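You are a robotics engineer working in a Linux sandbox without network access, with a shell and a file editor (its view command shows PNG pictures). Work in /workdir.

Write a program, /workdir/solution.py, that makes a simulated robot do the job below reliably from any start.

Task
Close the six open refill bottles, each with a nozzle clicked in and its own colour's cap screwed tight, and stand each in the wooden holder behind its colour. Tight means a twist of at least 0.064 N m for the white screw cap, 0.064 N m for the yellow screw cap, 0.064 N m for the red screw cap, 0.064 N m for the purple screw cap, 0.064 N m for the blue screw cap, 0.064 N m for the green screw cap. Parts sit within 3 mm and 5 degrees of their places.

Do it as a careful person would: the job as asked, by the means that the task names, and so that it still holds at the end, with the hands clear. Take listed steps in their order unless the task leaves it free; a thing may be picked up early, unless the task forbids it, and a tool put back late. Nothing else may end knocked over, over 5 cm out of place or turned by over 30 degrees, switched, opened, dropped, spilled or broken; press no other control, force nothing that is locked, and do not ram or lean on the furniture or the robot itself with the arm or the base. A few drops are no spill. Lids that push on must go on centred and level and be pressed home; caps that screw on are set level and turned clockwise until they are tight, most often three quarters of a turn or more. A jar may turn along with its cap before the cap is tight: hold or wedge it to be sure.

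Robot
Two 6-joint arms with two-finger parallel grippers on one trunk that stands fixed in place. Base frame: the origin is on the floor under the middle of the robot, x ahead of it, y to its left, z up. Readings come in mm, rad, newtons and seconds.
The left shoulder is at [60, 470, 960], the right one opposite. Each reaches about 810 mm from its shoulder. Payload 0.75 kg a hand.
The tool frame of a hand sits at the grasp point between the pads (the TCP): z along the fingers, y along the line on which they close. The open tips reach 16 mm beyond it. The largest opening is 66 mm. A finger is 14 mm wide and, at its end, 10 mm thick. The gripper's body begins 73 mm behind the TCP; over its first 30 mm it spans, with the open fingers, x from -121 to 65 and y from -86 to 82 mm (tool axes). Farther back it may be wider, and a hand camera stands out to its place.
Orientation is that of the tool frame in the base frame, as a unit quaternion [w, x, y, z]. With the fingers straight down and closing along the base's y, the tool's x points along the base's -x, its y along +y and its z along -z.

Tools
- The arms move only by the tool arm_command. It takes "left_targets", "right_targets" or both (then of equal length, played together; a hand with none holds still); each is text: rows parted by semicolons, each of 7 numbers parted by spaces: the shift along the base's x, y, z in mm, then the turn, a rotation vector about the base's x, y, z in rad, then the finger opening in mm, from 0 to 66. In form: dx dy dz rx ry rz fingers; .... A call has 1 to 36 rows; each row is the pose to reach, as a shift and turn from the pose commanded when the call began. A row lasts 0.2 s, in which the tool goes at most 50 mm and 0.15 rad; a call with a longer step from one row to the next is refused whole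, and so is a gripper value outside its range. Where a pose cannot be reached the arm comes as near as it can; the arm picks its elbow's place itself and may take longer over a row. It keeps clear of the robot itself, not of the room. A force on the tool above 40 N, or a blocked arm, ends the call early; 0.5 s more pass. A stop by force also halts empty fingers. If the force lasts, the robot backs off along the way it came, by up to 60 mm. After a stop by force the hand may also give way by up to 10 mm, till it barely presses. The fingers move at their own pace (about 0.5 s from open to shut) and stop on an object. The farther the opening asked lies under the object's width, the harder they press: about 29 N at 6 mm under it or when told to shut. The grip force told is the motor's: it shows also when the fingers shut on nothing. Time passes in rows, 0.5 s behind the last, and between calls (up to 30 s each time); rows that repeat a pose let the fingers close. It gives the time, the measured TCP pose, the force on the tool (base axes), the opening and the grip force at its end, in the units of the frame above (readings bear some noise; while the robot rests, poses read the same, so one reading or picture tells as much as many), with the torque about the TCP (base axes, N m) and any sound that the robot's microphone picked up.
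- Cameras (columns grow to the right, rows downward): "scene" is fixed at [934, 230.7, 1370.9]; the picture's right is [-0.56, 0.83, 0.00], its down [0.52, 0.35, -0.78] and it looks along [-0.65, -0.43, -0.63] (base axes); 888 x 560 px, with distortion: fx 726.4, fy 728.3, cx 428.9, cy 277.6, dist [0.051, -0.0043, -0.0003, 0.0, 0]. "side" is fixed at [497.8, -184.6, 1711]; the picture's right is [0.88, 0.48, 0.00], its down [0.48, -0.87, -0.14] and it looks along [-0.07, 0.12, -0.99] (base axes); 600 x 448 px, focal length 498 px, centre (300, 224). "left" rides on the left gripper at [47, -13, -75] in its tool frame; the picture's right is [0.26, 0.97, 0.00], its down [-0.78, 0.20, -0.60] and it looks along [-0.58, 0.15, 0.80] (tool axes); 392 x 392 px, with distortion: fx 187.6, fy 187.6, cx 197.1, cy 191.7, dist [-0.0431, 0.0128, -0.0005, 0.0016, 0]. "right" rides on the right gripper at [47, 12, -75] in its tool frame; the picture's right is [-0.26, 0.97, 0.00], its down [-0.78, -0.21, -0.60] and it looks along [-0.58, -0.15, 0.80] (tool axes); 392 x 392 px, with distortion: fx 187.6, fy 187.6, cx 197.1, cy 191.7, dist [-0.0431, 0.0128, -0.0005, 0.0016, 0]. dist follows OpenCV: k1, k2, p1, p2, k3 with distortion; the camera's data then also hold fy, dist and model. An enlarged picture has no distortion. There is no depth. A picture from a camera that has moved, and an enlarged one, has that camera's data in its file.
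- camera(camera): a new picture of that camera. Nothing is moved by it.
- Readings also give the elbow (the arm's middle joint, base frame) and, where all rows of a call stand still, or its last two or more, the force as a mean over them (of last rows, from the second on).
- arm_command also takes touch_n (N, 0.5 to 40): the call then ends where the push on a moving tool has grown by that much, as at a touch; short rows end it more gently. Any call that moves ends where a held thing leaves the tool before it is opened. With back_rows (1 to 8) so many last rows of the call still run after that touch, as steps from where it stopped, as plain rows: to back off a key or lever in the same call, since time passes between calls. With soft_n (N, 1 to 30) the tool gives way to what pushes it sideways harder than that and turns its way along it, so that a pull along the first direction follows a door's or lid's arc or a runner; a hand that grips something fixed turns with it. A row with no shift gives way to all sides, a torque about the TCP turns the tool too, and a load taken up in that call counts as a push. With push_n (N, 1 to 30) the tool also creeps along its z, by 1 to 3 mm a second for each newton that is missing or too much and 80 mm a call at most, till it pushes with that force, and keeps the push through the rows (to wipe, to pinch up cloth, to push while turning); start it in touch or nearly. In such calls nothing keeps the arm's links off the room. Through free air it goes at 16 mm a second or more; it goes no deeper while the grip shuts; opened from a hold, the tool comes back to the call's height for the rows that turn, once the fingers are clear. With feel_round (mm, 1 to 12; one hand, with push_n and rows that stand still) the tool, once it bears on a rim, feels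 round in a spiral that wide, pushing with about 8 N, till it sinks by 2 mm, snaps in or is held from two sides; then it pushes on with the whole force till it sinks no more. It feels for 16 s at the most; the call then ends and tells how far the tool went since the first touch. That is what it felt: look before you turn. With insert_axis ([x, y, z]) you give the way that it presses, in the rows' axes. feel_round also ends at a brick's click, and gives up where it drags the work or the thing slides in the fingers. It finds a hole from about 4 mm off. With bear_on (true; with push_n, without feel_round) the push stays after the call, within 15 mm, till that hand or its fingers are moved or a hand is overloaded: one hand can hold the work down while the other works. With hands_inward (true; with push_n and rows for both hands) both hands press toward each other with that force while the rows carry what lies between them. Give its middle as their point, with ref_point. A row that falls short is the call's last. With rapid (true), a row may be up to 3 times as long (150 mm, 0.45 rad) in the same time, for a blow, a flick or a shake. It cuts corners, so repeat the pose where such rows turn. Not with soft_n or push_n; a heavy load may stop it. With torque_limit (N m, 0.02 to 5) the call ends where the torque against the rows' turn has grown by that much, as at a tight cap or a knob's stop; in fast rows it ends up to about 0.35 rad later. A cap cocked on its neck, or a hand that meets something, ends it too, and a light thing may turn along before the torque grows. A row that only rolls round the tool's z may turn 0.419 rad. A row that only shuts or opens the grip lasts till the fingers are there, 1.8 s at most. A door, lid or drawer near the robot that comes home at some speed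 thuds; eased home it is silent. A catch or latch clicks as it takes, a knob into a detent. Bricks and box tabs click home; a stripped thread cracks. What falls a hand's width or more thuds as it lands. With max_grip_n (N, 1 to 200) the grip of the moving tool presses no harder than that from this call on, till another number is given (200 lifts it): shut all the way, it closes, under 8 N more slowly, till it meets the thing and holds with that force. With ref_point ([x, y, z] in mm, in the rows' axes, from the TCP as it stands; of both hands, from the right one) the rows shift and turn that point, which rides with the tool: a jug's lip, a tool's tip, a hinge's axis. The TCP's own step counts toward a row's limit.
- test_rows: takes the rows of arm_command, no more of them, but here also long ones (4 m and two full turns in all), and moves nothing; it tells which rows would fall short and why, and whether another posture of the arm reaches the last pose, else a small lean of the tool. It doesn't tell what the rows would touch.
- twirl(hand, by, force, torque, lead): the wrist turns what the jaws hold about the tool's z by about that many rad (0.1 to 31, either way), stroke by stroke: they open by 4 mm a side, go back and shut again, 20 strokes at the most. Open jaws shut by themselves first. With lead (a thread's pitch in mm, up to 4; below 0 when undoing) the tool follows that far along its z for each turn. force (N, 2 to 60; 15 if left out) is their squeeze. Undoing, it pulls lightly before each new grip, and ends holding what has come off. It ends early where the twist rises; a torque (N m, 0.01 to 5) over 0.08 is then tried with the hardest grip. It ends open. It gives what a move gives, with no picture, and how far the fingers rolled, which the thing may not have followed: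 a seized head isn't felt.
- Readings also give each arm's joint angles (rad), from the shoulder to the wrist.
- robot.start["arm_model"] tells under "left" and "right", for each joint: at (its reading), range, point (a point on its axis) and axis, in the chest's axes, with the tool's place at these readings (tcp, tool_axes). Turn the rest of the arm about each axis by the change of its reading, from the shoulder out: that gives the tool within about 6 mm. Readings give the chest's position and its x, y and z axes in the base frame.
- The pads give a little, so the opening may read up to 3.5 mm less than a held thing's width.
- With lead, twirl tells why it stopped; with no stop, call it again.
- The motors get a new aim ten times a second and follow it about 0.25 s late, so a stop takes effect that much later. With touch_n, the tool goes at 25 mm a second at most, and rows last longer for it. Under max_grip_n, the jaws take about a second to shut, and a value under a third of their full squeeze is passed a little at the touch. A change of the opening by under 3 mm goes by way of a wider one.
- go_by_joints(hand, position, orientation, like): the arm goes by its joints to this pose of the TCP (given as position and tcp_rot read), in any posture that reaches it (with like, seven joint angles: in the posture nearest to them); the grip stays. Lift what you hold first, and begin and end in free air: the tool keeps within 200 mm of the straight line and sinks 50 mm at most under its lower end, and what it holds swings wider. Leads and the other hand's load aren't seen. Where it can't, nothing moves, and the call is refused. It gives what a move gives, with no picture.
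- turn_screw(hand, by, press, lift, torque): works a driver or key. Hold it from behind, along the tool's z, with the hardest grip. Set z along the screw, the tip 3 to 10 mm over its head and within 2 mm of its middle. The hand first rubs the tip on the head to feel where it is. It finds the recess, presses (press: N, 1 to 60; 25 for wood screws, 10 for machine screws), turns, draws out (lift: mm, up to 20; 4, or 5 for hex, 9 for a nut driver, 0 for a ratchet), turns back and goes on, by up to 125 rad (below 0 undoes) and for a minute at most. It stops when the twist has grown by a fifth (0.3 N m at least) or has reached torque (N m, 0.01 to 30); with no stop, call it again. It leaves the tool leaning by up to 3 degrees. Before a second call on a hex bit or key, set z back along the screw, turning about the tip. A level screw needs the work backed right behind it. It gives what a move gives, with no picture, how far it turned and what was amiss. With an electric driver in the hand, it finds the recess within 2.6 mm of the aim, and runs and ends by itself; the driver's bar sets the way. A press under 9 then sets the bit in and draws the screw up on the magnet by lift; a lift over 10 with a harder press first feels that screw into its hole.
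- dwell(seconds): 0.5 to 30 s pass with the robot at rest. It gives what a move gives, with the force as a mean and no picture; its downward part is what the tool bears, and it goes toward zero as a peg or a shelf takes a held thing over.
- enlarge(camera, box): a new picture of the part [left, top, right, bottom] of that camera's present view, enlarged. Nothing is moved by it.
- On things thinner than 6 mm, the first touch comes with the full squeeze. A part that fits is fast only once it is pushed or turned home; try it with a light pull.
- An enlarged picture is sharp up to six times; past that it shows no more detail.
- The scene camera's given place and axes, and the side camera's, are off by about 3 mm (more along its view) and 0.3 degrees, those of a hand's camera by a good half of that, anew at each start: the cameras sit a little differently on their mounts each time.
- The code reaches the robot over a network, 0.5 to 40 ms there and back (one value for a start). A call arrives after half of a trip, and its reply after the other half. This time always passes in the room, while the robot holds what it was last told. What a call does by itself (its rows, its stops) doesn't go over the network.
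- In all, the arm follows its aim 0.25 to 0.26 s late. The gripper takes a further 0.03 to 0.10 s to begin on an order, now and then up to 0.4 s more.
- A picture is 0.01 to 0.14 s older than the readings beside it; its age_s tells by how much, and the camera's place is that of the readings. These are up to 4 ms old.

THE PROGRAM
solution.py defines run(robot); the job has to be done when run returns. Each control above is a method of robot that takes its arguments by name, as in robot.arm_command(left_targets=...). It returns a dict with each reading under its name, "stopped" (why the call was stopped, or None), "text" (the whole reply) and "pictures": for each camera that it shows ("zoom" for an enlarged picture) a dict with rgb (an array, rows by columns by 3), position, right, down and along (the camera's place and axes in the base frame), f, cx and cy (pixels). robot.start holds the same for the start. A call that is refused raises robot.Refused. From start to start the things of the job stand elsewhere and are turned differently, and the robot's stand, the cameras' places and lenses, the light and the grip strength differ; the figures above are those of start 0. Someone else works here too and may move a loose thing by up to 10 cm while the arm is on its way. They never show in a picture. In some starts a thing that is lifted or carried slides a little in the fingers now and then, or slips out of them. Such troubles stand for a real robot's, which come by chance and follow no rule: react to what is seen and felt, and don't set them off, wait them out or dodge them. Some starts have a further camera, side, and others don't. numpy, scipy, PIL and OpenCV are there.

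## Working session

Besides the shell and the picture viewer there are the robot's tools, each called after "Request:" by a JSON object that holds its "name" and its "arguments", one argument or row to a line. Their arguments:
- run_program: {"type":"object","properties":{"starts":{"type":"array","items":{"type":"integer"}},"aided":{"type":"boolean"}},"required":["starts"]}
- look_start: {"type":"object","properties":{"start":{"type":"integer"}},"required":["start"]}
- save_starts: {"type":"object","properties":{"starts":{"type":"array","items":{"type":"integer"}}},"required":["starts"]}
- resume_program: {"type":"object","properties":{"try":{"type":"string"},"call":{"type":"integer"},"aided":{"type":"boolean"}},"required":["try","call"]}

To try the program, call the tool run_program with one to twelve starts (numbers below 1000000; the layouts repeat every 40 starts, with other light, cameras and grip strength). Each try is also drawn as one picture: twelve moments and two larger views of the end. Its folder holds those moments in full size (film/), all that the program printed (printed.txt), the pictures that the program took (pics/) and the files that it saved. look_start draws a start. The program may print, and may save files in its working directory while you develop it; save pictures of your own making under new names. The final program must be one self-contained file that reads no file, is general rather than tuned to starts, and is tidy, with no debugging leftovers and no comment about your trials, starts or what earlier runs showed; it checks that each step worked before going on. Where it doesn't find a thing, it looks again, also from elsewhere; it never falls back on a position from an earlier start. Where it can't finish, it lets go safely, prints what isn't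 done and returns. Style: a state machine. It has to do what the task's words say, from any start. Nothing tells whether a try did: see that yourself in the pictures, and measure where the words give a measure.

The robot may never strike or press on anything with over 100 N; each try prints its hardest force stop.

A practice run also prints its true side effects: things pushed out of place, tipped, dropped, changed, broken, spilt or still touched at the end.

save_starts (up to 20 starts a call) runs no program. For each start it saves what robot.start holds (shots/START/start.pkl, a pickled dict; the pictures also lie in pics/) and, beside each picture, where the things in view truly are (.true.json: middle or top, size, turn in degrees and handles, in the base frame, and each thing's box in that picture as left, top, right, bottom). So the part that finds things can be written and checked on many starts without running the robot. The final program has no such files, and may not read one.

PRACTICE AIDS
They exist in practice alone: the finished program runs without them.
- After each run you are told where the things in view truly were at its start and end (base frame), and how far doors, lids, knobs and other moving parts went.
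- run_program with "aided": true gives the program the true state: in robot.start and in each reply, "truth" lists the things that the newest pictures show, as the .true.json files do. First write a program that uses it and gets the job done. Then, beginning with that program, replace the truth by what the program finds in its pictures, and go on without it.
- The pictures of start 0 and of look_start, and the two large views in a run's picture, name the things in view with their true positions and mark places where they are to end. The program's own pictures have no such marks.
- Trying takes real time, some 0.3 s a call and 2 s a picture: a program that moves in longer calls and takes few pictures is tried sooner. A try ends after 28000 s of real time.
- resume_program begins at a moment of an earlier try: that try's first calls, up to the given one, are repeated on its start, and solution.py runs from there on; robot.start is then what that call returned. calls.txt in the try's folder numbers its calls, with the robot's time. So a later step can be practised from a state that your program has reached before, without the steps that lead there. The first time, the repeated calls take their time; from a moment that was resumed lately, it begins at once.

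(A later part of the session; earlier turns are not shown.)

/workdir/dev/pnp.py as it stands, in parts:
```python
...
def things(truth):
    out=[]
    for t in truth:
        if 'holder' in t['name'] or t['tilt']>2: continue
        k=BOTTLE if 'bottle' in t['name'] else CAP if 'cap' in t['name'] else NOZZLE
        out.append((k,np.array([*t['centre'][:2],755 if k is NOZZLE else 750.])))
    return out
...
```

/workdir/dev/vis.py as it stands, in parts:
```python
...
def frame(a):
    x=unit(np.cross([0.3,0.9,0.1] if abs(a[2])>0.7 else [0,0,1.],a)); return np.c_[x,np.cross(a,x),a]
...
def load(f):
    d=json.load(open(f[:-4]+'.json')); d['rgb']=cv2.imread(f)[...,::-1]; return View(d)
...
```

View /workdir/view/a.jpg

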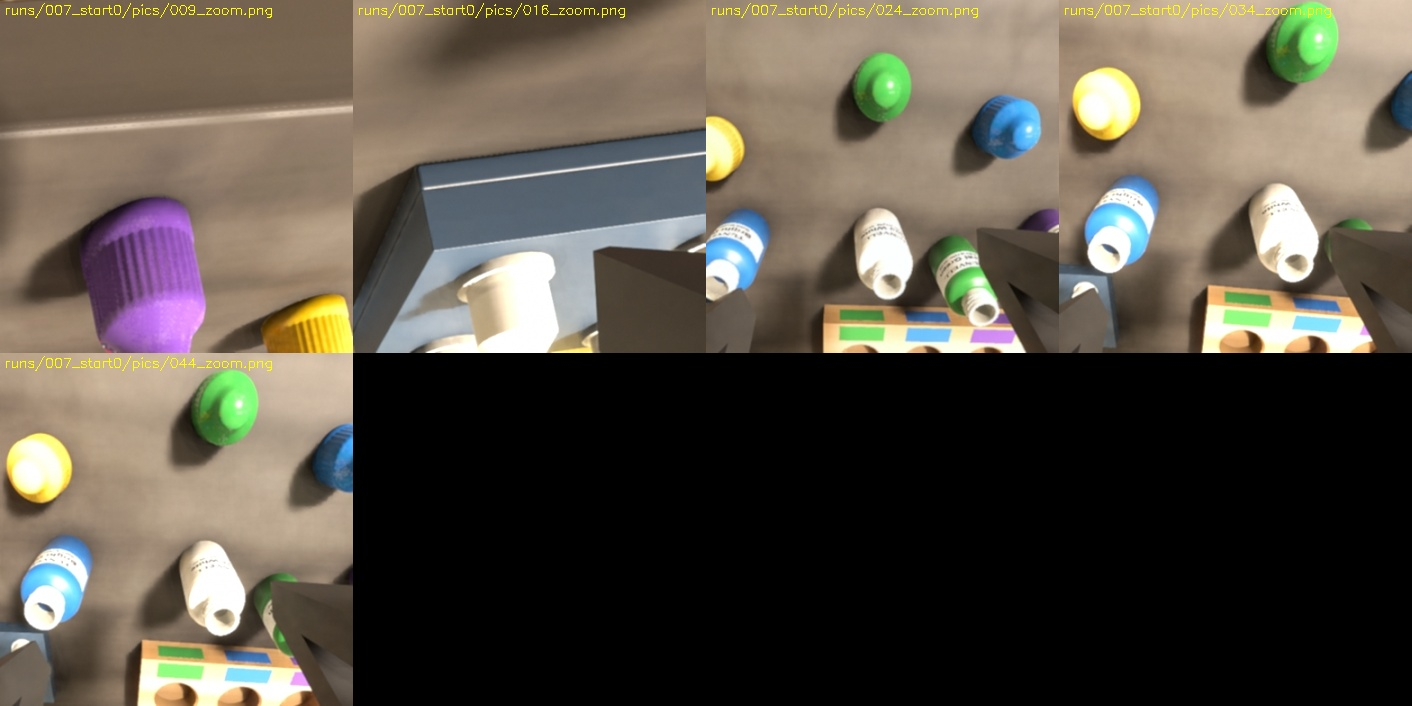

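```bash
mkdir -p /workdir/src; cd /workdir/src; cat > p1_geometry.py <<'EOF'
import itertools

import cv2
import numpy as np
from scipy.spatial import ConvexHull
from scipy.spatial.transform import Rotation

# ---------------------------------------------------------------------------
# Geometry. Lengths are in mm, angles in rad; a pose is (position, axes).
# ---------------------------------------------------------------------------

X, Y, Z = np.eye(3)
DOWN = np.diag([-1.0, 1.0, -1.0])
TABLE = 750.0


def unit(v):
    return v / np.maximum(np.linalg.norm(v, axis=-1, keepdims=True), 1e-12)


def norm(v):
    return np.linalg.norm(v, axis=-1)


def turn(vector):
    """Rotation matrix of a rotation vector."""
    return cv2.Rodrigues(np.array(vector, float))[0]


def turn_of(axes):
    """Rotation vector of a rotation matrix."""
    return Rotation.from_matrix(axes).as_rotvec()


def swing(start, end):
    """The least rotation that takes one direction to another."""
    normal = np.cross(start, end)
    if norm(normal) < 1e-9:
        normal = np.cross(start, [0.6, 0.8, 0.1]) * 1e-9
    return turn(unit(normal) * np.arctan2(norm(normal), start @ end))


def compose(outer, inner):
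    return outer[0] + outer[1] @ inner[0], outer[1] @ inner[1]


def invert(pose):
    return -pose[1].T @ pose[0], pose[1].T


def place(pose, points):
    return points @ pose[1].T + pose[0]


def gap(pose, origin):
    """Shift and turn that lead from origin to pose."""
    return np.r_[pose[0] - origin[0], turn_of(pose[1] @ origin[1].T)]


def shifted(pose, shift):
    return pose[0] + shift, pose[1]


def corners(xs, ys, zs):
    return np.array(list(itertools.product(xs, ys, zs)), float)


class Block:
    """A convex body, given by its corners."""

    def __init__(self, points):
        self.points = np.array(points, float)
        self.planes = np.unique(ConvexHull(self.points).equations.round(5), axis=0)

    def distance(self, points):
        return (points @ self.planes[:, :3].T + self.planes[:, 3]).max(-1)

    def hides(self, points, eye, margin):
        """Which of the points does the body, grown by margin, hide from the eye?"""
        near = self.planes[:, :3] @ eye + self.planes[:, 3] - margin
        rate = (points - eye) @ self.planes[:, :3].T
        cross = -near / np.where(abs(rate) < 1e-9, 1e-9, rate)
        enter = np.where(rate < 0, cross, 0).max(-1)
        return enter < np.where(rate < 0, 1, cross).min(-1).clip(max=1)


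# ---------------------------------------------------------------------------
# The robot's build. Joint angles of the left arm are mirrored to the right's.
# ---------------------------------------------------------------------------

SIDES = ("left", "right")
SHOULDER = {"left": np.array([60.0, 470.0, 960.0]), "right": np.array([60.0, -470.0, 960.0])}
JOINT_SIGN = {"left": np.array([-1, 1, 1, -1, 1, -1]), "right": np.ones(6)}
JOINT_AXES = (Z, Y, Y, Z, Y, Z)
LINKS = np.array([[0, 0, 0], [59.55, 0, 300], [0, 0, 300], [0, 0, 0], [0, 0, 0], [0, 0, 199.7]])
JOINT_LOW = np.array([-3.054, -1.815, 0.035, -3.054, 0.15, -3.054])
JOINT_HIGH = np.array([3.054, 1.222, 3.107, 3.054, 2.199, 3.054])
MASSES = ((1, 0.8, (20, 0, 210)), (2, 0.8, (0, 0, 120)), (3, 0.41, (0, 0, -50)),
          (4, 0.115, (0, 0, 45)), (5, 0.6, (-12, 0, 95)))
OPEN = 66.0

BLADE = Block([[8.5, 0, 15], [-1.7, 0, 15], [8.5, 2, 15], [-1.7, 2, 15],
               [19, 5.5, -39], [19, 24, -39], [-21, 5.5, -39], [-21, 24, -39]])
KNUCKLE = Block([[19, 5.5, -38], [19, 25, -38], [-21, 5.5, -38], [-21, 25, -38],
                 [26, 6.5, -48], [26, 28, -48], [-28, 6.5, -54], [-28, 28, -54],
                 [26, 7, -58], [26, 28, -58], [-19, 8, -73], [-19, 28, -73],
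                 [19, 8, -68], [19, 28, -68]])
PALM = (Block(corners((-30, 30), (-86, 86), (-103, -73))),
        Block(corners((-121, -30), (-35, 35), (-150, -80))),
        Block(corners((-35, 35), (-45, 45), (-230, -103))))
LENS = Block(corners((30, 66), (-30, 30), (-100, -62)))


def chain(side, joints):
    """Poses of the six links, and of the tool."""
    poses, point, axes = [], SHOULDER[side], np.eye(3)
    for angle, axis, link in zip(joints, JOINT_AXES, LINKS):
        axes = axes @ turn(axis * angle)
        poses.append((point, axes))
        point = point + axes @ link
    return poses + [(point, axes)]


def forward(side, joints):
    return chain(side, joints)[-1]


def jacobian(side, joints):
    """Shift and turn of the tool for each joint's turn."""
    *links, (tool, _) = chain(side, joints)
    axes = np.array([link[1] @ axis for link, axis in zip(links, JOINT_AXES)])
    return np.c_[np.cross(axes, tool - np.array([link[0] for link in links])), axes].T


def inverse(side, pose):
    """Joint angles for a tool pose with the elbow up, or None out of reach."""
    wrist = pose[0] - pose[1] @ LINKS[5] - SHOULDER[side]
    upper, fore = norm(LINKS[1]), norm(LINKS[2])
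    kink = np.arctan2(LINKS[1, 0], LINKS[1, 2])
    cosine = (wrist @ wrist - upper ** 2 - fore ** 2) / (2 * upper * fore)
    if abs(cosine) > 1:
        return None
    bend = np.arccos(cosine)
    waist = np.arctan2(wrist[1], wrist[0])
    lean = (np.arctan2(norm(wrist[:2]), wrist[2]) - kink
            - np.arctan2(fore * np.sin(bend), upper + fore * cosine))
    rest = (turn(Z * waist) @ turn(Y * (lean + bend + kink))).T @ pose[1]
    return np.array([waist, lean, bend + kink, np.arctan2(rest[1, 2], rest[0, 2]),
                     np.arccos(np.clip(rest[2, 2], -1, 1)), np.arctan2(rest[2, 1], -rest[2, 0])])


def gravity_torque(side, joints):
    links = chain(side, joints)
    torque = np.zeros(6)
    for index, mass, centre in MASSES:
        point = place(links[index], np.array(centre, float))
        for joint in range(1, index + 1):
            origin, axes = links[joint]
            axis, lever = axes @ JOINT_AXES[joint], point - origin
            torque[joint] += 9.81e-3 * mass * (lever[0] * axis[1] - lever[1] * axis[0])
    return torque


def finger_parts(opening):
    """The fingers' bodies, each with its (mirrored) pose in the tool frame."""
    return [(block, (Y * sign * opening / 2, np.diag([1.0, sign, 1.0])))
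            for sign in (-1, 1) for block in (BLADE, KNUCKLE)]


def hand_parts(opening):
    return finger_parts(opening) + [(block, (np.zeros(3), np.eye(3))) for block in PALM]


EOF
cat > p2_shapes.py <<'EOF'
# ---------------------------------------------------------------------------
# The shapes of the job's things. Each stands on its origin, z up.
# ---------------------------------------------------------------------------

class Lathe:
    """A solid of revolution: (radius, height) pairs from foot to top."""

    def __init__(self, profile, rings=()):
        self.profile = np.array(profile, float)
        self.rings = rings
        self.radius, self.top = self.profile.max(0)
        self.middle = Z * (self.profile[0, 1] + self.top) / 2
        self.extent = np.hypot(self.radius, self.top - self.middle[2])
        self.heights = np.maximum.accumulate(self.profile[:, 1]) + np.arange(len(profile)) * 1e-6

    def radius_at(self, height):
        return np.interp(height, self.heights, self.profile[:, 0], 0, 0)

    def hides(self, points, eye, margin=-0.25):
        """Which of the points does the solid, grown by margin, hide from the eye?"""
        rays = unit(eye - points)
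        nearest = ((self.middle - points) * rays).sum(1)
        steps = (nearest[:, None] + np.linspace(-1, 1, 48) * self.extent).clip(min=0.8)
        probes = points[:, None] + rays[:, None] * steps[..., None]
        height = probes[..., 2]
        within = np.hypot(probes[..., 0], probes[..., 1]) < self.radius_at(height) + margin
        return (within & (height > self.heights[0] + 0.25) & (height < self.top - 0.25)).any(1)

    def outline(self, eye, step):
        """Points, tangents and outward normals of the edges that the eye sees."""
        profile, away, bearing = self.profile, norm(eye[:2]) + 1e-6, np.arctan2(eye[1], eye[0])
        runs = np.diff(profile, axis=0)
        along = unit(runs)
        normals = np.c_[along[:, 1], -along[:, 0]]
        rows = []

        def add(at, angles, tangent, normal):
            rows.append(np.column_stack(np.broadcast_arrays(at[0], at[1], angles, *tangent, *normal)))

        def circle(radius):
            count = max(8, int(2 * np.pi * radius / step))
            return (np.arange(count) + 0.5) * 2 * np.pi / count

        for i, (radius, height) in enumerate(profile[:-1]):
            if normals[i, 0] > 1e-3:
                cosine = (radius - normals[i, 1] * (eye[2] - height) / normals[i, 0]) / away
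                if abs(cosine) < 1:
                    count = max(1, round(norm(runs[i]) / step))
                    at = profile[i] + np.outer((np.arange(count) + 0.5) / count, runs[i])
                    for sign in (-1, 1):
                        add(at.T, sign * np.arccos(cosine), (*along[i], 0), normals[i])
            if i and along[i - 1] @ normals[i] > 0:
                angles = circle(radius)
                facing = [n[0] * (away * np.cos(angles) - radius) + n[1] * (eye[2] - height) > 0
                          for n in normals[i - 1:i + 1]]
                add(profile[i], angles[facing[0] != facing[1]], (0, 0, 1), normals[i - 1] + normals[i])
        for ring in self.rings:
            if eye[2] > ring[1]:
                add(ring, circle(ring[0]), (0, 0, 1), (-1, 0))
        radius, height, angle, out, up, around, normal_out, normal_up = np.concatenate(rows).T
        radial = np.c_[np.cos(angle + bearing), np.sin(angle + bearing), 0 * angle]
        points = radial * radius[:, None] + np.outer(height, Z)
        tangents = radial * out[:, None] + np.outer(up, Z) + np.cross(Z, radial) * around[:, None]
        normals = radial * normal_out[:, None] + np.outer(normal_up, Z)
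        seen = ~self.hides(points, eye)
        return points[seen], tangents[seen], normals[seen]

    def balls(self):
        """Centres and radii of balls that fill the solid, for clearance checks."""
        heights = np.arange(self.heights[0] + 2, self.top, 3.0)
        radii = np.minimum(self.radius_at(heights), self.top - heights + 1)
        return np.outer(heights, Z), radii


class Rack:
    """The holder: x points from its labels to its holes, y along it."""
    half = np.array([27.0, 138.0, 0.0])
    top = 24.0
    floor = 5.0
    holes = np.c_[np.full(6, 6.0), (np.arange(6) - 2.5) * 45, np.full(6, 24.0)]
    hole_radius = 16.2
    labels = holes - X * 25.1
    label_half = np.array([5.6, 15.0, 0.0])
    middle = Z * 12
    extent = 142.0
    block = Block(corners((-27, 27), (-138, 138), (0, 24)))

    def hides(self, points, eye, margin=-0.25):
        return self.block.hides(points, eye, margin)

    def outline(self, eye, step):
        """Points, tangents and normals of the rims of the top, the labels and the holes."""
        rows = []
        for centre, half in [(Z * self.top, self.half)] + [(at, self.label_half) for at in self.labels]:
            for normal, tangent in ((X, Y), (-X, Y), (Y, X), (-Y, X)):
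                length = half @ tangent - 1.5
                for run in np.linspace(-length, length, max(2, int(length / step))):
                    rows.append([centre + normal * half + tangent * run, tangent, normal])
        for angle in np.linspace(0, 2 * np.pi, max(12, int(80 / step)), endpoint=False):
            radial = np.array([np.cos(angle), np.sin(angle), 0])
            rows += [[hole + radial * self.hole_radius, np.cross(Z, radial), -radial] for hole in self.holes]
        return np.array(rows).transpose(1, 0, 2)

    def balls(self):
        centres = corners(np.linspace(-23, 23, 7), np.linspace(-134, 134, 35), (20,))
        return centres, np.full(len(centres), 4.5)


BODY = [[0, 0], [12, 0], [13.5, 0.7], [14, 2], [14, 51], [13, 54], [7.3, 58]]
NECK = [[7.3, 61], [7.9, 61.5], [7.9, 67], [7.3, 67.5], [7.3, 70]]
PLUG = [[0, 0], [5.3, 0], [5.5, 8]]
SPOUT = [[7.3, 8], [7.3, 9.6], [5.9, 9.7], [5.9, 18], [2.3, 22], [1.2, 30.7], [0, 30.7]]
SHELL = [[12.3, 0], [13.3, 1.2], [13.2, 5], [12.7, 5.5], [12.2, 22], [11, 24.5], [6.7, 30],
         [6, 36], [4.2, 39], [0, 40.3]]
MOUTH = 70.0
NOZZLE_SEAT = MOUTH - 8
CAP_SEAT = 57.0
NOZZLE_FOOT = TABLE + 5


def raised(profile, height):
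    return [[radius, z + height] for radius, z in profile]


BOTTLE = Lathe(BODY + NECK + [[0, MOUTH]], rings=[(5.6, MOUTH)])
NOZZLE = Lathe(PLUG + SPOUT)
RACKED_NOZZLE = Lathe([[0, 8]] + SPOUT)
CAP = Lathe([[0, 0]] + SHELL)
PLUGGED_BOTTLE = Lathe(BODY + NECK + raised(SPOUT, NOZZLE_SEAT))
CLOSED_BOTTLE = Lathe(BODY[:-1] + [[10, CAP_SEAT]] + raised(SHELL, CAP_SEAT))
HOLDER = Rack()


EOF
cat > p3_belief.py <<'EOF'
# ---------------------------------------------------------------------------
# What is known of the world: one Kalman filter over the arms' reading errors,
# the cameras' mounts and the poses of the things, fed by outlines in pictures.
# ---------------------------------------------------------------------------

class Belief:
    """The filter's mean and covariance, handed out in slices."""

    def __init__(self):
        self.mean, self.cov = np.zeros(0), np.zeros((0, 0))

    def claim(self, count):
        start = len(self.mean)
        self.mean, self.cov = np.pad(self.mean, (0, count)), np.pad(self.cov, (0, count))
        return slice(start, start + count)

    def restart(self, part, sigma):
        self.mean[part] = self.cov[part] = self.cov[:, part] = 0
        self.loosen(part, sigma)

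    def loosen(self, part, sigma):
        self.cov[part, part] += np.diag(np.square(sigma))

    def fade(self, part, sigma, keep):
        self.mean[part] *= keep
        self.cov[part] *= keep
        self.cov[:, part] *= keep
        self.loosen(part, np.multiply(sigma, np.sqrt(1 - keep ** 2)))


def spread(shift, angle):
    return np.r_[np.broadcast_to(shift, 3), np.broadcast_to(angle, 3)]


def carried(slope, lever):
    """The slope of a pose, carried over to a point that is fixed to it."""
    return np.r_[slope[:3] + np.cross(slope[3:].T, lever).T, slope[3:]]


class Frame:
    """An uncertain pose, in the base frame or riding on a parent."""

    def __init__(self, belief, pose, sigma, parent=None):
        self.belief, self.part = belief, belief.claim(6)
        self.restart(pose, sigma, parent)

    def restart(self, pose, sigma, parent=None):
        self.origin, self.parent = pose, parent
        self.belief.restart(self.part, sigma)

    def local(self):
        error = self.belief.mean[self.part]
        return self.origin[0] + error[:3], turn(error[3:]) @ self.origin[1]

    def pose(self):
        return compose(self.parent.pose(), self.local()) if self.parent else self.local()

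    def slope(self):
        """How the pose in the base frame changes with the filter's state."""
        slope, axes = np.zeros((6, len(self.belief.mean))), np.eye(3)
        if self.parent:
            axes = self.parent.pose()[1]
            slope = carried(self.parent.slope(), axes @ self.local()[0])
        slope[:, self.part] = np.kron(np.eye(2), axes)
        return slope

    def hand_over(self, parent, sigma):
        """From now on ride on another parent (None: rest in the room)."""
        belief, pose, slope = self.belief, self.pose(), self.slope()
        if parent:
            outer = parent.pose()
            slope = np.kron(np.eye(2), outer[1].T) @ (slope - carried(parent.slope(), pose[0] - outer[0]))
            pose = compose(invert(outer), pose)
        cross = slope @ belief.cov
        belief.cov[self.part], belief.cov[:, self.part] = cross, cross.T
        belief.cov[self.part, self.part] = cross @ slope.T
        belief.mean[self.part] = 0
        belief.loosen(self.part, sigma)
        self.origin, self.parent = pose, parent


class Thing(Frame):
    def __init__(self, belief, kind, colour, shape, pose, sigma):
        super().__init__(belief, pose, sigma)
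        self.kind, self.colour, self.shape = kind, colour, shape

    def __str__(self):
        return self.kind if self.kind in ("nozzle", "holder") else f"{self.colour} {self.kind}"

    def middle(self):
        return place(self.pose(), self.shape.middle)


class View:
    """A picture with its camera."""

    def __init__(self, picture, camera):
        self.camera, self.rgb = camera, np.ascontiguousarray(picture["rgb"])
        self.size = np.array(self.rgb.shape[1::-1])
        self.focal = np.array([picture["f"], picture.get("fy", picture["f"])], float)
        self.centre = np.array([picture["cx"], picture["cy"]], float) - 0.5
        self.lens = np.array(picture.get("dist", np.zeros(5)), float)
        self.smooth = cv2.GaussianBlur(self.rgb.astype(np.float32), (0, 0), 0.7)
        self.aim()

    def aim(self):
        self.eye, self.axes = self.camera.pose()

    def pixels(self, points):
        local = (points - self.eye) @ self.axes
        depth = np.maximum(local[..., 2], 1.0)
        u, v = local[..., 0] / depth, local[..., 1] / depth
        if self.lens.any():
            k1, k2, p1, p2, k3 = self.lens
            r2 = np.minimum(u * u + v * v, 3)
            gain = 1 + r2 * (k1 + r2 * (k2 + r2 * k3))
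            u, v = (u * gain + 2 * p1 * u * v + p2 * (r2 + 2 * u * u),
                    v * gain + p1 * (r2 + 2 * v * v) + 2 * p2 * u * v)
        return np.stack([u, v], -1) * self.focal + self.centre

    def scale(self, point):
        """Pixels to a millimetre at a point."""
        return self.focal[0] / max((point - self.eye) @ self.axes[:, 2], 1.0)

    def contains(self, pixels, margin=3):
        return ((pixels > margin) & (pixels < self.size - 1 - margin)).all(-1)

    def sample(self, pixels, image=None):
        return cv2.remap(self.smooth if image is None else image, pixels.astype(np.float32), None,
                         cv2.INTER_LINEAR, borderMode=cv2.BORDER_REPLICATE)

    def edges(self, pixels, normals, reach):
        """Offset and strength of the likeliest edge along each normal."""
        steps = np.arange(-np.ceil(reach) - 1.5, np.ceil(reach) + 1.6, 0.5)
        line = self.sample(pixels[:, None] + normals[:, None] * steps[:, None])
        contrast, steps = norm(line[:, 4:] - line[:, :-4]), steps[2:-2]
        before, here, after = contrast[:, :-2], contrast[:, 1:-1], contrast[:, 2:]
        peak = (here >= after) & (here > before)
        best = np.argmax(np.sqrt(here) * peak * np.exp(-0.5 * (steps[1:-1] / reach) ** 2), 1)
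        before, here, after, peak = (a[np.arange(len(best)), best] for a in (before, here, after, peak))
        nudge = 0.25 * (before - after) / np.minimum(before - 2 * here + after, -1e-6)
        return steps[1:-1][best] + nudge * peak, here * peak


class Trace:
    """The visible part of a thing's outline in one view."""

    def __init__(self, view, thing, screens):
        self.view, self.thing, pose = view, thing, thing.pose()
        self.scale = view.scale(thing.middle())
        step = max(0.8, 2.5 / self.scale)
        points, tangents, normals = thing.shape.outline(place(invert(pose), view.eye), step)
        world = place(pose, points)
        pixels = view.pixels(world)
        seen = view.contains(pixels)
        for shape, at, margin in screens:
            if seen.any():
                back = invert(at)
                seen[seen] = ~shape.hides(place(back, world[seen]), place(back, view.eye), margin)
        self.share, self.points = seen.mean(), points[seen]
        world, pixels = world[seen], pixels[seen]
        run = unit(view.pixels(world + 0.1 * tangents[seen] @ pose[1].T) - pixels)
        across = run[:, ::-1] * [1, -1]
        outward = view.pixels(world + 0.1 * normals[seen] @ pose[1].T) - pixels
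        self.normals = across * np.where((outward * across).sum(1) < 0, -1, 1)[:, None]
        rates = np.stack([view.pixels(world + 0.05 * axis) - pixels for axis in np.eye(3)], -1) / 0.05
        self.rates = rates.mean(0) if len(rates) else None
        rates = np.einsum("ni,nij->nj", self.normals, rates)
        self.rows = np.c_[rates, np.cross(world - pose[0], rates)]
        self.slope = thing.slope() - carried(view.camera.slope(), pose[0] - view.eye)

    def pixels(self):
        return self.view.pixels(place(self.thing.pose(), self.points))

    def doubt(self, cov):
        """Standard deviation of the outline's place in the picture, in pixels."""
        local = self.slope @ cov @ self.slope.T
        return np.sqrt(np.einsum("ni,ij,nj->n", self.rows, local, self.rows).max())

    def evidence(self, offsets, weights):
        """Information on the filter's state from outline offsets that share a common error."""
        matrix, vector = self.rows.T @ (self.rows * weights[:, None]), self.rows.T @ (weights * offsets)
        common = np.diag(spread(0.08 + 0.15 / self.scale, 0.003) ** 2)
        damp = np.linalg.inv(np.eye(6) + matrix @ common)
        return self.slope.T @ damp @ matrix @ self.slope, self.slope.T @ damp @ vector


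EOF
cat > p4_arm.py <<'EOF'
# ---------------------------------------------------------------------------
# An arm: its readings, their errors, and moves that allow for soft joints.
# ---------------------------------------------------------------------------

SOFTNESS = np.array([3.0, 2.3, 2.1, 20.0, 6.0, 20.0]) * 1e-3
FRICTION = np.array([2.5, 5.0, 10.0, 4.0, 5.0, 4.0]) * 1e-3
LOAD_FRICTION = np.array([0, 1.2, 0, 0, 0, 0]) * 1e-3
ERROR_PRIOR = np.r_[0.05, 0.03, 0.03, 0.05, 0.05, 0.05, 9, 9, 4, 0.012, 0.012, 0.012]
SLACK = spread(0.5, 0.002)


def camera_pose(picture):
    axes = np.c_[picture["right"], picture["down"], picture["along"]]
    return np.array(picture["position"], float), Rotation.from_matrix(axes).as_matrix()


class Arm:
    def __init__(self, robot, side, belief):
        self.robot, self.side, self.belief = robot, side, belief
        self.errors, self.slack = belief.claim(12), belief.claim(6)
        belief.restart(self.errors, ERROR_PRIOR)
        belief.restart(self.slack, SLACK)
        self.joints = None
        self.read(robot.start)
        self.mount = compose(invert(forward(side, self.joints)), camera_pose(robot.start["pictures"][side]))
        self.camera = Frame(belief, self.mount, spread(1.2, 0.003), self)
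        self.command, self.heading, self.opening = self.joints + self.lag(self.joints, 0), np.zeros(6), OPEN

    def read(self, reply):
        side = self.side
        w, *xyz = reply[side + "_tcp_rot"]
        pose = np.array(reply[side + "_position"], float), Rotation.from_quat([*xyz, w]).as_matrix()
        joints = np.delete(reply[side + "_joint angles"], 2) * JOINT_SIGN[side]
        weights = 1 / spread(0.08, 0.0007)
        matrix = np.r_[jacobian(side, joints) * weights[:, None], np.eye(6) / 0.0006]
        misfit = np.r_[gap(pose, forward(side, joints)) * weights, np.zeros(6)]
        joints = joints + np.linalg.lstsq(matrix, misfit, rcond=None)[0]
        if self.joints is not None:
            self.belief.fade(self.slack, SLACK, np.exp(-norm(joints - self.joints) / 1.5))
        self.joints, self.stopped = joints, reply.get("stopped")
        self.force, self.moment = np.array(reply[side + "_force"]), np.array(reply[side + "_moment"])
        self.width, self.squeeze = reply[side + "_grip_width"], reply[side + "_grasp_force"]

    def sighted(self, picture):
        """A hand picture tells where the arm was when it was taken."""
        joints = inverse(self.side, compose(camera_pose(picture), invert(self.mount)))
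        if joints is not None and abs(joints - self.joints).max() < 0.02:
            self.joints = joints

    def footing(self):
        """The true pose of the frame in which the readings are reckoned."""
        errors = self.belief.mean[self.errors]
        axes = turn(errors[9:])
        return SHOULDER[self.side] + errors[6:9] - axes @ SHOULDER[self.side], axes

    def pose(self, joints=None):
        """Where the tool truly is at these joint readings."""
        joints = self.joints if joints is None else joints
        slack = self.belief.mean[self.slack]
        point, axes = compose(self.footing(), forward(self.side, joints + self.belief.mean[self.errors][:6]))
        return point + slack[:3], turn(slack[3:]) @ axes

    def slope(self):
        slope = np.zeros((6, len(self.belief.mean)))
        by_joints = jacobian(self.side, self.joints + self.belief.mean[self.errors][:6])
        by_footing = carried(np.eye(6), self.pose()[0] - SHOULDER[self.side])
        slope[:, self.errors] = np.c_[np.kron(np.eye(2), self.footing()[1]) @ by_joints, by_footing]
        slope[:, self.slack] = np.eye(6)
        return slope

    def solve(self, pose, margin=0.1):
        """The joint readings at which the tool truly has this pose, or None."""
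        slack = self.belief.mean[self.slack]
        pose = compose(invert(self.footing()), (pose[0] - slack[:3], turn(-slack[3:]) @ pose[1]))
        joints = inverse(self.side, pose)
        if joints is None:
            return None
        joints = joints - self.belief.mean[self.errors][:6]
        fits = (joints > JOINT_LOW + margin).all() and (joints < JOINT_HIGH - margin).all()
        return joints if fits and joints[2] > 0.3 + margin else None

    def lag(self, joints, heading):
        """How far the command must lead joints that move this way."""
        torque = gravity_torque(self.side, joints)
        return -SOFTNESS * torque + heading * (FRICTION + LOAD_FRICTION * abs(torque))

    def send(self, commands, opening=None, **options):
        """Play joint commands as rows; tells whether they ran to their end."""
        self.opening = self.opening if opening is None else opening
        for first in range(0, len(commands), 36):
            origin, batch = forward(self.side, self.command), commands[first:first + 36]
            rows = "; ".join(" ".join(f"{value:.5f}" for value in (*gap(forward(self.side, joints), origin),
                                                                   self.opening)) for joints in batch)
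            reply = self.robot.arm_command(**{self.side + "_targets": rows}, **options)
            self.read(reply)
            self.command = batch[-1]
            if self.stopped or abs(self.command - self.lag(self.joints, 0) - self.joints).max() > 0.12:
                self.command, self.heading = self.joints + self.lag(self.joints, 0), np.zeros(6)
                return False
        return True

    def divide(self, start, end, pace, spin):
        """Joint commands from start to end in steps that a row can take."""
        for count in itertools.count(1):
            steps = np.linspace(start, end, count + 1)
            poses = [forward(self.side, joints) for joints in steps]
            gaps = np.array([gap(b, a) for a, b in zip(poses, poses[1:])])
            if norm(gaps[:, :3]).max() < pace and norm(gaps[:, 3:]).max() < spin:
                return list(steps[1:])

    def follow(self, path, opening=None, pace=40.0, spin=0.13, **options):
        """Lead the joints through these readings, ahead by their sag and friction."""
        commands, last, lead = [self.command], self.joints, self.command - self.joints
        for joints in path:
            heading = np.where(abs(joints - last) > 5e-4, np.sign(joints - last), 0)
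            lead = lead + self.lag(joints, self.heading) - self.lag(last, self.heading)
            reverses = (heading != 0) & (heading != self.heading)
            self.heading = np.where(reverses, heading, self.heading)
            lead = np.where(reverses, self.lag(joints, 0.8 * heading), lead)
            commands += self.divide(commands[-1], joints + lead, pace, spin)
            last = joints
        return self.send(commands[1:], opening, **options)

    def grip(self, opening, **options):
        return self.send([self.command], opening, **options)


EOF
cat > ../dev/build.py <<'EOF'
import glob
s=''.join(open(f).read() for f in sorted(glob.glob('/workdir/src/p*.py')))
open('/workdir/dev/sol.py','w').write(s.rstrip('\n')+'\n')
EOF
```

```text
(no output)
```

```bash
cd /workdir/src; python3 - <<'EOF'
s=open('p4_arm.py').read()
a=s.index('    def follow(');b=s.index('    def grip(')
s=s[:a]+'''    def follow(self, path, opening=None, pace=40.0, spin=0.13, **options):
        """Lead the joints through these readings, ahead by their sag and friction."""
        start = last = self.joints
        commands, offset = [self.command], self.command - start - self.lag(start, self.heading)
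        for joints in path:
            change = joints - last
            wanted = np.sign(change) * np.where(abs(change) > 0.01, 1.0, 0.8)
            reverses = (abs(change) > 5e-4) & (wanted * (wanted - self.heading) > 0)
            self.heading, last = np.where(reverses, wanted, self.heading), joints
            commands += self.divide(commands[-1], joints + offset + self.lag(joints, self.heading), pace, spin)
        done = self.send(commands[1:], opening, **options)
        moved = (self.joints - start) * self.heading > 5e-4
        self.heading = np.where(moved, np.sign(self.heading), self.heading)
        return done

'''+s[b:]
open('p4_arm.py','w').write(s)
EOF
cat > p5_sight.py <<'EOF'
class World:
    """The arms, the cameras and the things, kept up to date from pictures."""

    def __init__(self, robot):
        self.robot, self.belief, self.things = robot, Belief(), []
        self.arms = {side: Arm(robot, side, self.belief) for side in SIDES}
        self.cameras = {side: arm.camera for side, arm in self.arms.items()}
        self.lenses = {}
        for name, picture in robot.start["pictures"].items():
            if name not in SIDES:
                self.cameras[name] = Frame(self.belief, camera_pose(picture), spread(3.5, 0.005))
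            self.lenses[name] = View(picture, self.cameras[name])

    def add(self, kind, colour, shape, pose, sigma):
        self.things.append(Thing(self.belief, kind, colour, shape, pose, sigma))
        return self.things[-1]

    def picture(self, name, centre=None, radius=None):
        """A new view from a camera: the whole, or enlarged round a point."""
        if centre is None:
            picture = self.robot.camera(camera=name)["pictures"][name]
        else:
            lens = self.lenses[name]
            lens.aim()
            half = lens.size * np.clip(radius * lens.scale(centre) / lens.size[1], 1 / 12, 0.49)
            middle = np.clip(lens.pixels(centre), half, lens.size - half)
            box = [round(value) for value in np.r_[middle - half, middle + half]]
            picture = self.robot.enlarge(camera=name, box=box)["pictures"]["zoom"]
        if name in SIDES:
            self.arms[name].sighted(picture)
        return View(picture, self.cameras[name])

    def screens(self, view, thing):
        """Whatever may stand between a camera and a thing."""
        middle, found = thing.middle(), []
        ray = unit(middle - view.eye)
        for other in self.things:
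            offset = other.middle() - view.eye
            if other is not thing and norm(np.cross(offset, ray)) < 1.3 * (other.shape.extent + thing.shape.extent):
                found.append((other.shape, other.pose(), -0.25 if other.shape is HOLDER else 0.5))
        for arm in self.arms.values():
            tool, own = arm.pose(), arm.camera is view.camera
            if norm(np.cross(tool[0] - view.eye, ray)) < 250 + thing.shape.extent:
                parts = finger_parts(arm.width) if own else hand_parts(arm.width)
                found += [(block, compose(tool, at), 1.0 if own else 3.0) for block, at in parts]
        return found

    def traces(self, view, things):
        view.aim()
        found = []
        for thing in things:
            middle = thing.middle()
            ahead = (middle - view.eye) @ view.axes[:, 2] > 0.5 * norm(middle - view.eye)
            if ahead and view.contains(view.pixels(middle), -thing.shape.extent * view.scale(middle)):
                trace = Trace(view, thing, self.screens(view, thing))
                if len(trace.points) >= 8 and trace.share > 0.15:
                    found.append(trace)
        return found

    def adjust(self, prior, findings):
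        """One step of the iterated filter; returns the covariance that it would leave."""
        belief, count = self.belief, len(prior)
        matrix, vector = np.zeros((count, count)), np.zeros(count)
        for trace, offsets, weights in findings:
            more_matrix, more_vector = trace.evidence(offsets, weights)
            matrix, vector = matrix + more_matrix, vector + more_vector
        cov = np.linalg.solve(np.eye(count) + belief.cov @ matrix, belief.cov)
        belief.mean[:] = prior + cov @ (vector + matrix @ (belief.mean - prior))
        return (cov + cov.T) / 2

    def observe(self, view, things=None):
        """Fit the things' outlines to a view; returns how well each one fits."""
        prior, cov = self.belief.mean.copy(), self.belief.cov
        traces = self.traces(view, things or self.things)
        if not traces:
            return {}
        doubt = np.median([trace.doubt(cov) for trace in traces])
        if doubt > 1.5:
            shift = best_shift(view, traces, int(min(3 * doubt, 45)))
            self.adjust(prior, [(t, t.normals @ shift, np.ones(len(t.points))) for t in traces])
        fits = {}
        for reaches in ((8, 6, 5), (4, 3, 3), (2, 2, 2)) if doubt > 1.5 else ((4, 3, 3), (2, 2, 2)):
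            traces = self.traces(view, [trace.thing for trace in traces])
            for reach in reaches:
                view.aim()
                findings = []
                for trace in traces:
                    scale = max(1.0, trace.scale / 3)
                    offsets, strength = view.edges(trace.pixels(), trace.normals, reach * scale)
                    weights = np.minimum(strength / 40, 1) / (1 + (offsets / (0.3 * reach * scale)) ** 2)
                    fits[trace.thing] = np.mean((abs(offsets) < 0.9 * scale) & (strength > 12))
                    if reach > 2 or fits[trace.thing] > 0.45:
                        findings.append((trace, offsets, weights / scale ** 2))
                cov = self.adjust(prior, findings)
        self.belief.cov = cov
        view.aim()
        return fits


def best_shift(view, traces, reach):
    """The shift in the picture that lays the outlines on the strongest edges."""
    soft = cv2.GaussianBlur(view.smooth, (0, 0), 1.2)
    border = ((reach, reach), (reach, reach), (0, 0))
    slopes = [np.pad(cv2.Sobel(soft, -1, 1 - k, k) / 8, border) for k in (0, 1)]
    score = 0
    for trace in traces:
        for (u, v), normal in zip(np.round(trace.pixels()).astype(int), trace.normals.astype(np.float32)):
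            window = np.s_[v:v + 2 * reach + 1, u:u + 2 * reach + 1]
            score = score + np.minimum(norm(slopes[0][window] * normal[0] + slopes[1][window] * normal[1]), 12)
    return np.array(np.unravel_index(np.argmax(score), score.shape))[::-1] - reach


EOF
cd ../dev; python3 build.py; cat > dv.py <<'EOF'
"""development helpers"""
import sys,pickle,time,json,os
sys.path.insert(0,'/workdir/dev')
from sol import *
np.set_printoptions(precision=2,suppress=True,linewidth=200)
def from_truth(W,truth,sig=0.5):
    for t in truth:
        n=t['name'].split();c=np.array(t['centre'])
        if 'holder' in n: W.add('holder',None,HOLDER,(np.r_[c[:2],TABLE],turn(Z*np.radians(t['yaw']+90))),spread([sig,sig,0],[0,0,.01]))
        elif t['tilt']>2: continue
        elif 'nozzle' in n: W.add('nozzle','white',RACKED_NOZZLE,(np.r_[c[:2],NOZZLE_FOOT],np.eye(3)),spread([sig,sig,0.3],0))
        else: W.add(n[-1],n[0],BOTTLE if n[-1]=='bottle' else CAP,(np.r_[c[:2],TABLE],np.eye(3)),spread([sig,sig,0],0))
def draw(W,view,s=2,things=None,fits=None):
    im=cv2.resize(view.rgb[...,::-1],None,fx=s,fy=s,interpolation=cv2.INTER_CUBIC)
    for t in W.traces(view,things or W.things):
        for u in t.pixels(): cv2.circle(im,tuple(np.round(((u+0.5)*s-0.5)*8).astype(int).tolist()),6,(255,0,255),-1,cv2.LINE_AA,3)
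        if fits and t.thing in fits: cv2.putText(im,'%.2f'%fits[t.thing],tuple((t.pixels().mean(0)*s).astype(int).tolist()),0,0.4,(0,0,0),1)
    return im
def tile(ims,cols,out,scale=1):
    h=max(i.shape[0] for i in ims);w=max(i.shape[1] for i in ims);rows=(len(ims)+cols-1)//cols
    S=np.zeros((rows*h,cols*w,3),np.uint8)
    for k,i in enumerate(ims): S[k//cols*h:k//cols*h+i.shape[0],k%cols*w:k%cols*w+i.shape[1]]=i
    if scale!=1: S=cv2.resize(S,None,fx=scale,fy=scale,interpolation=cv2.INTER_AREA)
    cv2.imwrite(out,S,[cv2.IMWRITE_JPEG_QUALITY,92])
class Fake:
    def __init__(s,start): s.start=start
EOF
cat > t1.py <<'EOF'
from dv import *
run=sys.argv[1]
C=pickle.load(open(f'../runs/{run}/log.pkl','rb'))
W=World(Fake(C[0][2])); from_truth(W,C[0][2]['truth'],3)
ims=[]
for n in ('scene','side'):
    v=W.lenses[n]; f=W.observe(v); print(n,np.array(list(f.values())))
for n,kw,r in C[1:]:
    if 'clock' in r:
        for a in W.arms.values(): a.read(r)
    if n=='camera':
        s=kw['camera'];pic=r['pictures'][s];A=W.arms[s];A.sighted(pic);v=View(pic,A.camera);t=time.time()
        if A.pose()[1][2,2]>-0.56 and abs(A.joints[0])<0.01: continue
        b=A.pose();f=W.observe(v)
        if not f: continue
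        g=gap(A.pose(),b); sl=A.slope(); sd=np.sqrt(np.diag(sl@W.belief.cov@sl.T))
        print(s,len(f),'fit %.2f %.2f'%(np.median(list(f.values())),min(f.values())),g[:3],np.degrees(g[3:]),'sd',sd[:3],'t %.1f'%(time.time()-t))
        if len(ims)<6: ims.append(draw(W,v,1.3,fits=f))
for s,A in W.arms.items(): print(s,W.belief.mean[A.errors],W.belief.mean[A.camera.part],np.sqrt(np.diag(W.belief.cov))[A.camera.part])
print(np.array([W.belief.mean[t.part][:3] for t in W.things]).T)
tile(ims,3,'../view/a.jpg')
EOF
python3 t1.py 008_start0
```

```text
scene [0.66 0.8  0.9  0.74 0.8  0.84 0.78 0.91 0.84 0.91 0.76 0.97 0.94 0.89 0.78 0.86]
side [0.85 0.77 0.78 0.8  0.72 0.87 0.85 0.85 0.7  0.77 1.   0.77 0.87 0.65 0.85 0.85]
right 4 fit 0.69 0.66 [-1.02  9.12  2.86] [ 2.9  -3.13  0.13] sd [1.58 1.57 1.36] t 0.5
right 9 fit 0.78 0.63 [-4.94 -2.43 -0.6 ] [-0.58  0.19 -0.17] sd [1.33 1.39 1.29] t 0.5
right 10 fit 0.89 0.56 [-0.13  0.05 -0.28] [-0.03  0.03  0.02] sd [1.1  0.92 1.22] t 0.4
right 10 fit 0.80 0.65 [ 1.07 -0.14  0.9 ] [ 0.01 -0.09 -0.06] sd [1.2  1.01 1.22] t 0.3
right 14 fit 0.74 0.53 [ 0.08 -0.21  0.02] [ 0.07  0.01 -0.15] sd [1.05 1.01 0.89] t 0.6
right 9 fit 0.81 0.67 [-0.66 -0.18 -0.09] [ 0.02  0.02 -0.01] sd [1.02 0.96 0.94] t 0.3
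right 10 fit 0.79 0.51 [ 0.26  0.12 -0.84] [-0.17 -0.14  0.07] sd [0.94 1.11 0.91] t 0.3
right 11 fit 0.73 0.61 [ 0.02 -0.14 -0.59] [ 0.02 -0.01  0.04] sd [0.92 0.83 0.85] t 0.3
right 13 fit 0.88 0.53 [ 0.21 -0.05 -0.15] [-0.04 -0.   -0.02] sd [0.85 0.85 0.8 ] t 0.4
right 12 fit 0.89 0.76 [0.23 0.18 0.25] [ 0.03 -0.03  0.  ] sd [1.   0.85 0.78] t 0.4
right 16 fit 0.81 0.51 [ 0.06 -0.09 -0.25] [-0.04 -0.05 -0.01] sd [1.14 0.91 0.77] t 0.5
right 13 fit 0.80 0.52 [ 0.3   0.54 -0.12] [ 0.05 -0.09  0.04] sd [0.88 0.94 0.68] t 0.4
right 9 fit 0.72 0.56 [-0.47 -0.08 -0.26] [-0.23  0.09 -0.04] sd [0.84 0.88 0.6 ] t 0.3
right 11 fit 0.70 0.54 [ 0.52 -1.02 -1.22] [-0.14  0.1  -0.24] sd [0.99 1.36 0.77] t 0.4
right 15 fit 0.66 0.52 [-0.43  0.39 -0.45] [-0.01 -0.02  0.02] sd [0.82 0.78 0.65] t 0.5
right 9 fit 0.87 0.69 [ 0.27 -0.07 -0.01] [-0.02 -0.05  0.02] sd [0.88 0.79 0.62] t 0.4
right 13 fit 0.79 0.60 [-0.41 -0.01 -0.37] [0.01 0.01 0.02] sd [0.85 0.96 0.58] t 0.5
right 14 fit 0.76 0.59 [0.38 0.46 0.33] [ 0.11 -0.1   0.06] sd [0.93 0.91 0.59] t 0.5
right 12 fit 0.76 0.54 [-0.1  -0.23 -0.05] [ 0.    0.03 -0.01] sd [0.93 0.9  0.64] t 0.4
right 14 fit 0.72 0.49 [0.4  0.33 0.08] [ 0.05 -0.21 -0.06] sd [0.88 1.2  0.64] t 0.5
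right 6 fit 0.74 0.58 [-0.05 -0.39  0.07] [-0.04 -0.05  0.01] sd [0.93 0.85 0.61] t 0.3
right 9 fit 0.90 0.70 [0.03 0.1  0.15] [ 0.   -0.    0.02] sd [0.93 0.8  0.57] t 0.4
right 9 fit 0.93 0.70 [-0.14 -0.13  0.05] [-0.02  0.03 -0.02] sd [0.89 0.82 0.59] t 0.3
right 12 fit 0.90 0.62 [-0.1  -0.02 -0.26] [-0.01  0.04 -0.01] sd [0.8  0.81 0.57] t 0.4
right 7 fit 0.88 0.70 [-0.09  0.02  0.3 ] [-0.02  0.01 -0.01] sd [0.89 0.77 0.57] t 0.3
right 15 fit 0.73 0.57 [0.32 0.4  0.05] [ 0.03 -0.03 -0.01] sd [1.01 0.9  0.59] t 0.5
left 14 fit 0.78 0.52 [12.39  5.51 11.59] [-1.97 -1.5   0.95] sd [1.52 1.44 1.28] t 0.9
left 13 fit 0.85 0.52 [-2.97  3.25 -5.83] [ 0.8   1.01 -0.86] sd [1.11 1.24 1.15] t 0.6
left 15 fit 0.79 0.60 [ 0.74 -1.67  0.88] [ 0.22 -0.24  0.45] sd [1.34 1.57 1.18] t 0.7
left 11 fit 0.71 0.50 [0.64 0.27 0.03] [-0.02 -0.06  0.04] sd [1.23 1.23 1.05] t 0.4
left 8 fit 0.80 0.60 [-0.21  0.46 -0.35] [-0.04  0.03 -0.15] sd [1.3  1.07 1.12] t 0.4
left 13 fit 0.73 0.60 [-0.22  0.83 -1.23] [ 0.28 -0.02  0.22] sd [0.99 1.22 0.81] t 0.4
left 15 fit 0.80 0.59 [ 0.63 -0.36 -0.93] [-0.04 -0.07 -0.11] sd [1.08 1.07 0.92] t 0.5
left 15 fit 0.78 0.46 [-0.07 -0.22  0.06] [-0.    0.    0.01] sd [1.27 1.43 1.01] t 0.5
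left 11 fit 0.86 0.66 [-0.32  0.46 -0.03] [0.01 0.14 0.01] sd [0.91 1.11 0.85] t 0.3
left 12 fit 0.74 0.55 [ 0.43  0.33 -0.11] [-0.16  0.03 -0.02] sd [1.84 1.35 1.09] t 0.4
left 16 fit 0.75 0.38 [-0.31  0.15 -0.61] [-0.02  0.06 -0.07] sd [1.34 1.01 0.93] t 0.6
left 15 fit 0.80 0.45 [-0.02 -0.23  0.06] [-0.05  0.01 -0.05] sd [0.98 1.06 0.8 ] t 0.5
left 13 fit 0.84 0.69 [ 0.33 -0.01 -0.52] [ 0.08 -0.02  0.01] sd [0.92 0.98 0.76] t 0.4
left 15 fit 0.79 0.25 [-0.12 -0.3   0.07] [-0.   -0.03 -0.03] sd [1.11 1.31 0.84] t 0.4
left 12 fit 0.80 0.57 [ 0.09  0.24 -0.03] [ 0.05 -0.08 -0.02] sd [0.92 1.03 0.66] t 0.4
left 12 fit 0.78 0.35 [ 0.45 -0.2  -0.24] [ 0.   -0.04 -0.03] sd [1.09 0.98 0.76] t 0.4
left 12 fit 0.84 0.42 [-0.21  0.14 -0.07] [-0.04  0.04 -0.03] sd [1.04 0.89 0.73] t 0.4
left 14 fit 0.79 0.54 [-0.3   0.08 -0.05] [ 0.   -0.01  0.01] sd [0.87 1.02 0.69] t 0.4
left 14 fit 0.88 0.53 [ 0.25 -0.54 -0.05] [-0.07 -0.06 -0.02] sd [1.01 1.02 0.72] t 0.5
left 14 fit 0.86 0.58 [-0.05  0.03 -0.07] [-0.   -0.01  0.  ] sd [1.2  1.26 0.76] t 0.5
left 16 fit 0.87 0.66 [-0.07  0.17 -0.22] [0.01 0.01 0.08] sd [0.96 0.92 0.61] t 0.7
left 7 fit 0.79 0.46 [-0.    0.09 -0.14] [ 0.05  0.06 -0.01] sd [1.45 1.36 0.8 ] t 0.4
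left 5 fit 0.75 0.57 [-0.25  0.19 -0.54] [ 0.09  0.07 -0.03] sd [1.27 1.02 0.68] t 0.3
left 15 fit 0.84 0.53 [ 0.07 -0.15  0.15] [-0.03 -0.02  0.02] sd [1.05 0.99 0.64] t 0.6
left 12 fit 0.70 0.58 [-0.13 -0.01 -0.38] [0.03 0.12 0.12] sd [0.86 0.87 0.53] t 0.6
left 14 fit 0.87 0.52 [ 0.24 -0.36 -0.04] [-0.11 -0.03 -0.03] sd [0.97 0.87 0.56] t 0.7
left [ 0.03  0.   -0.01 -0.08 -0.01  0.09 -3.96  1.94 -1.39 -0.   -0.    0.  ] [-1.63  2.53 -0.17 -0.   -0.   -0.  ] [0.32 0.38 0.52 0.   0.   0.  ]
right [ -0.     0.    -0.    -0.    -0.07  -0.01 -13.57   0.33  -2.45   0.    -0.     0.  ] [ 0.43 -0.26  1.53  0.    0.    0.  ] [0.22 0.25 0.5  0.   0.   0.  ]
[[ 0.19  0.07  0.18  0.92  0.49 -0.09  0.03  0.01  0.04  0.1   0.69  0.09  0.52  0.07  0.77  0.04]
 [-0.28 -0.41  0.19 -0.21  0.07 -0.12  0.04  0.28  0.2   0.37 -0.1   0.32  0.25  0.29 -0.22  0.4 ]
 [-0.    0.    0.    0.    0.    0.    0.   -0.08  0.   -0.1   0.   -0.05  0.   -0.    0.   -0.04]]/workdir/dev/t1.py:19: RuntimeWarning: invalid value encountered in sqrt
  for s,A in W.arms.items(): print(s,W.belief.mean[A.errors],W.belief.mean[A.camera.part],np.sqrt(np.diag(W.belief.cov))[A.camera.part])
```

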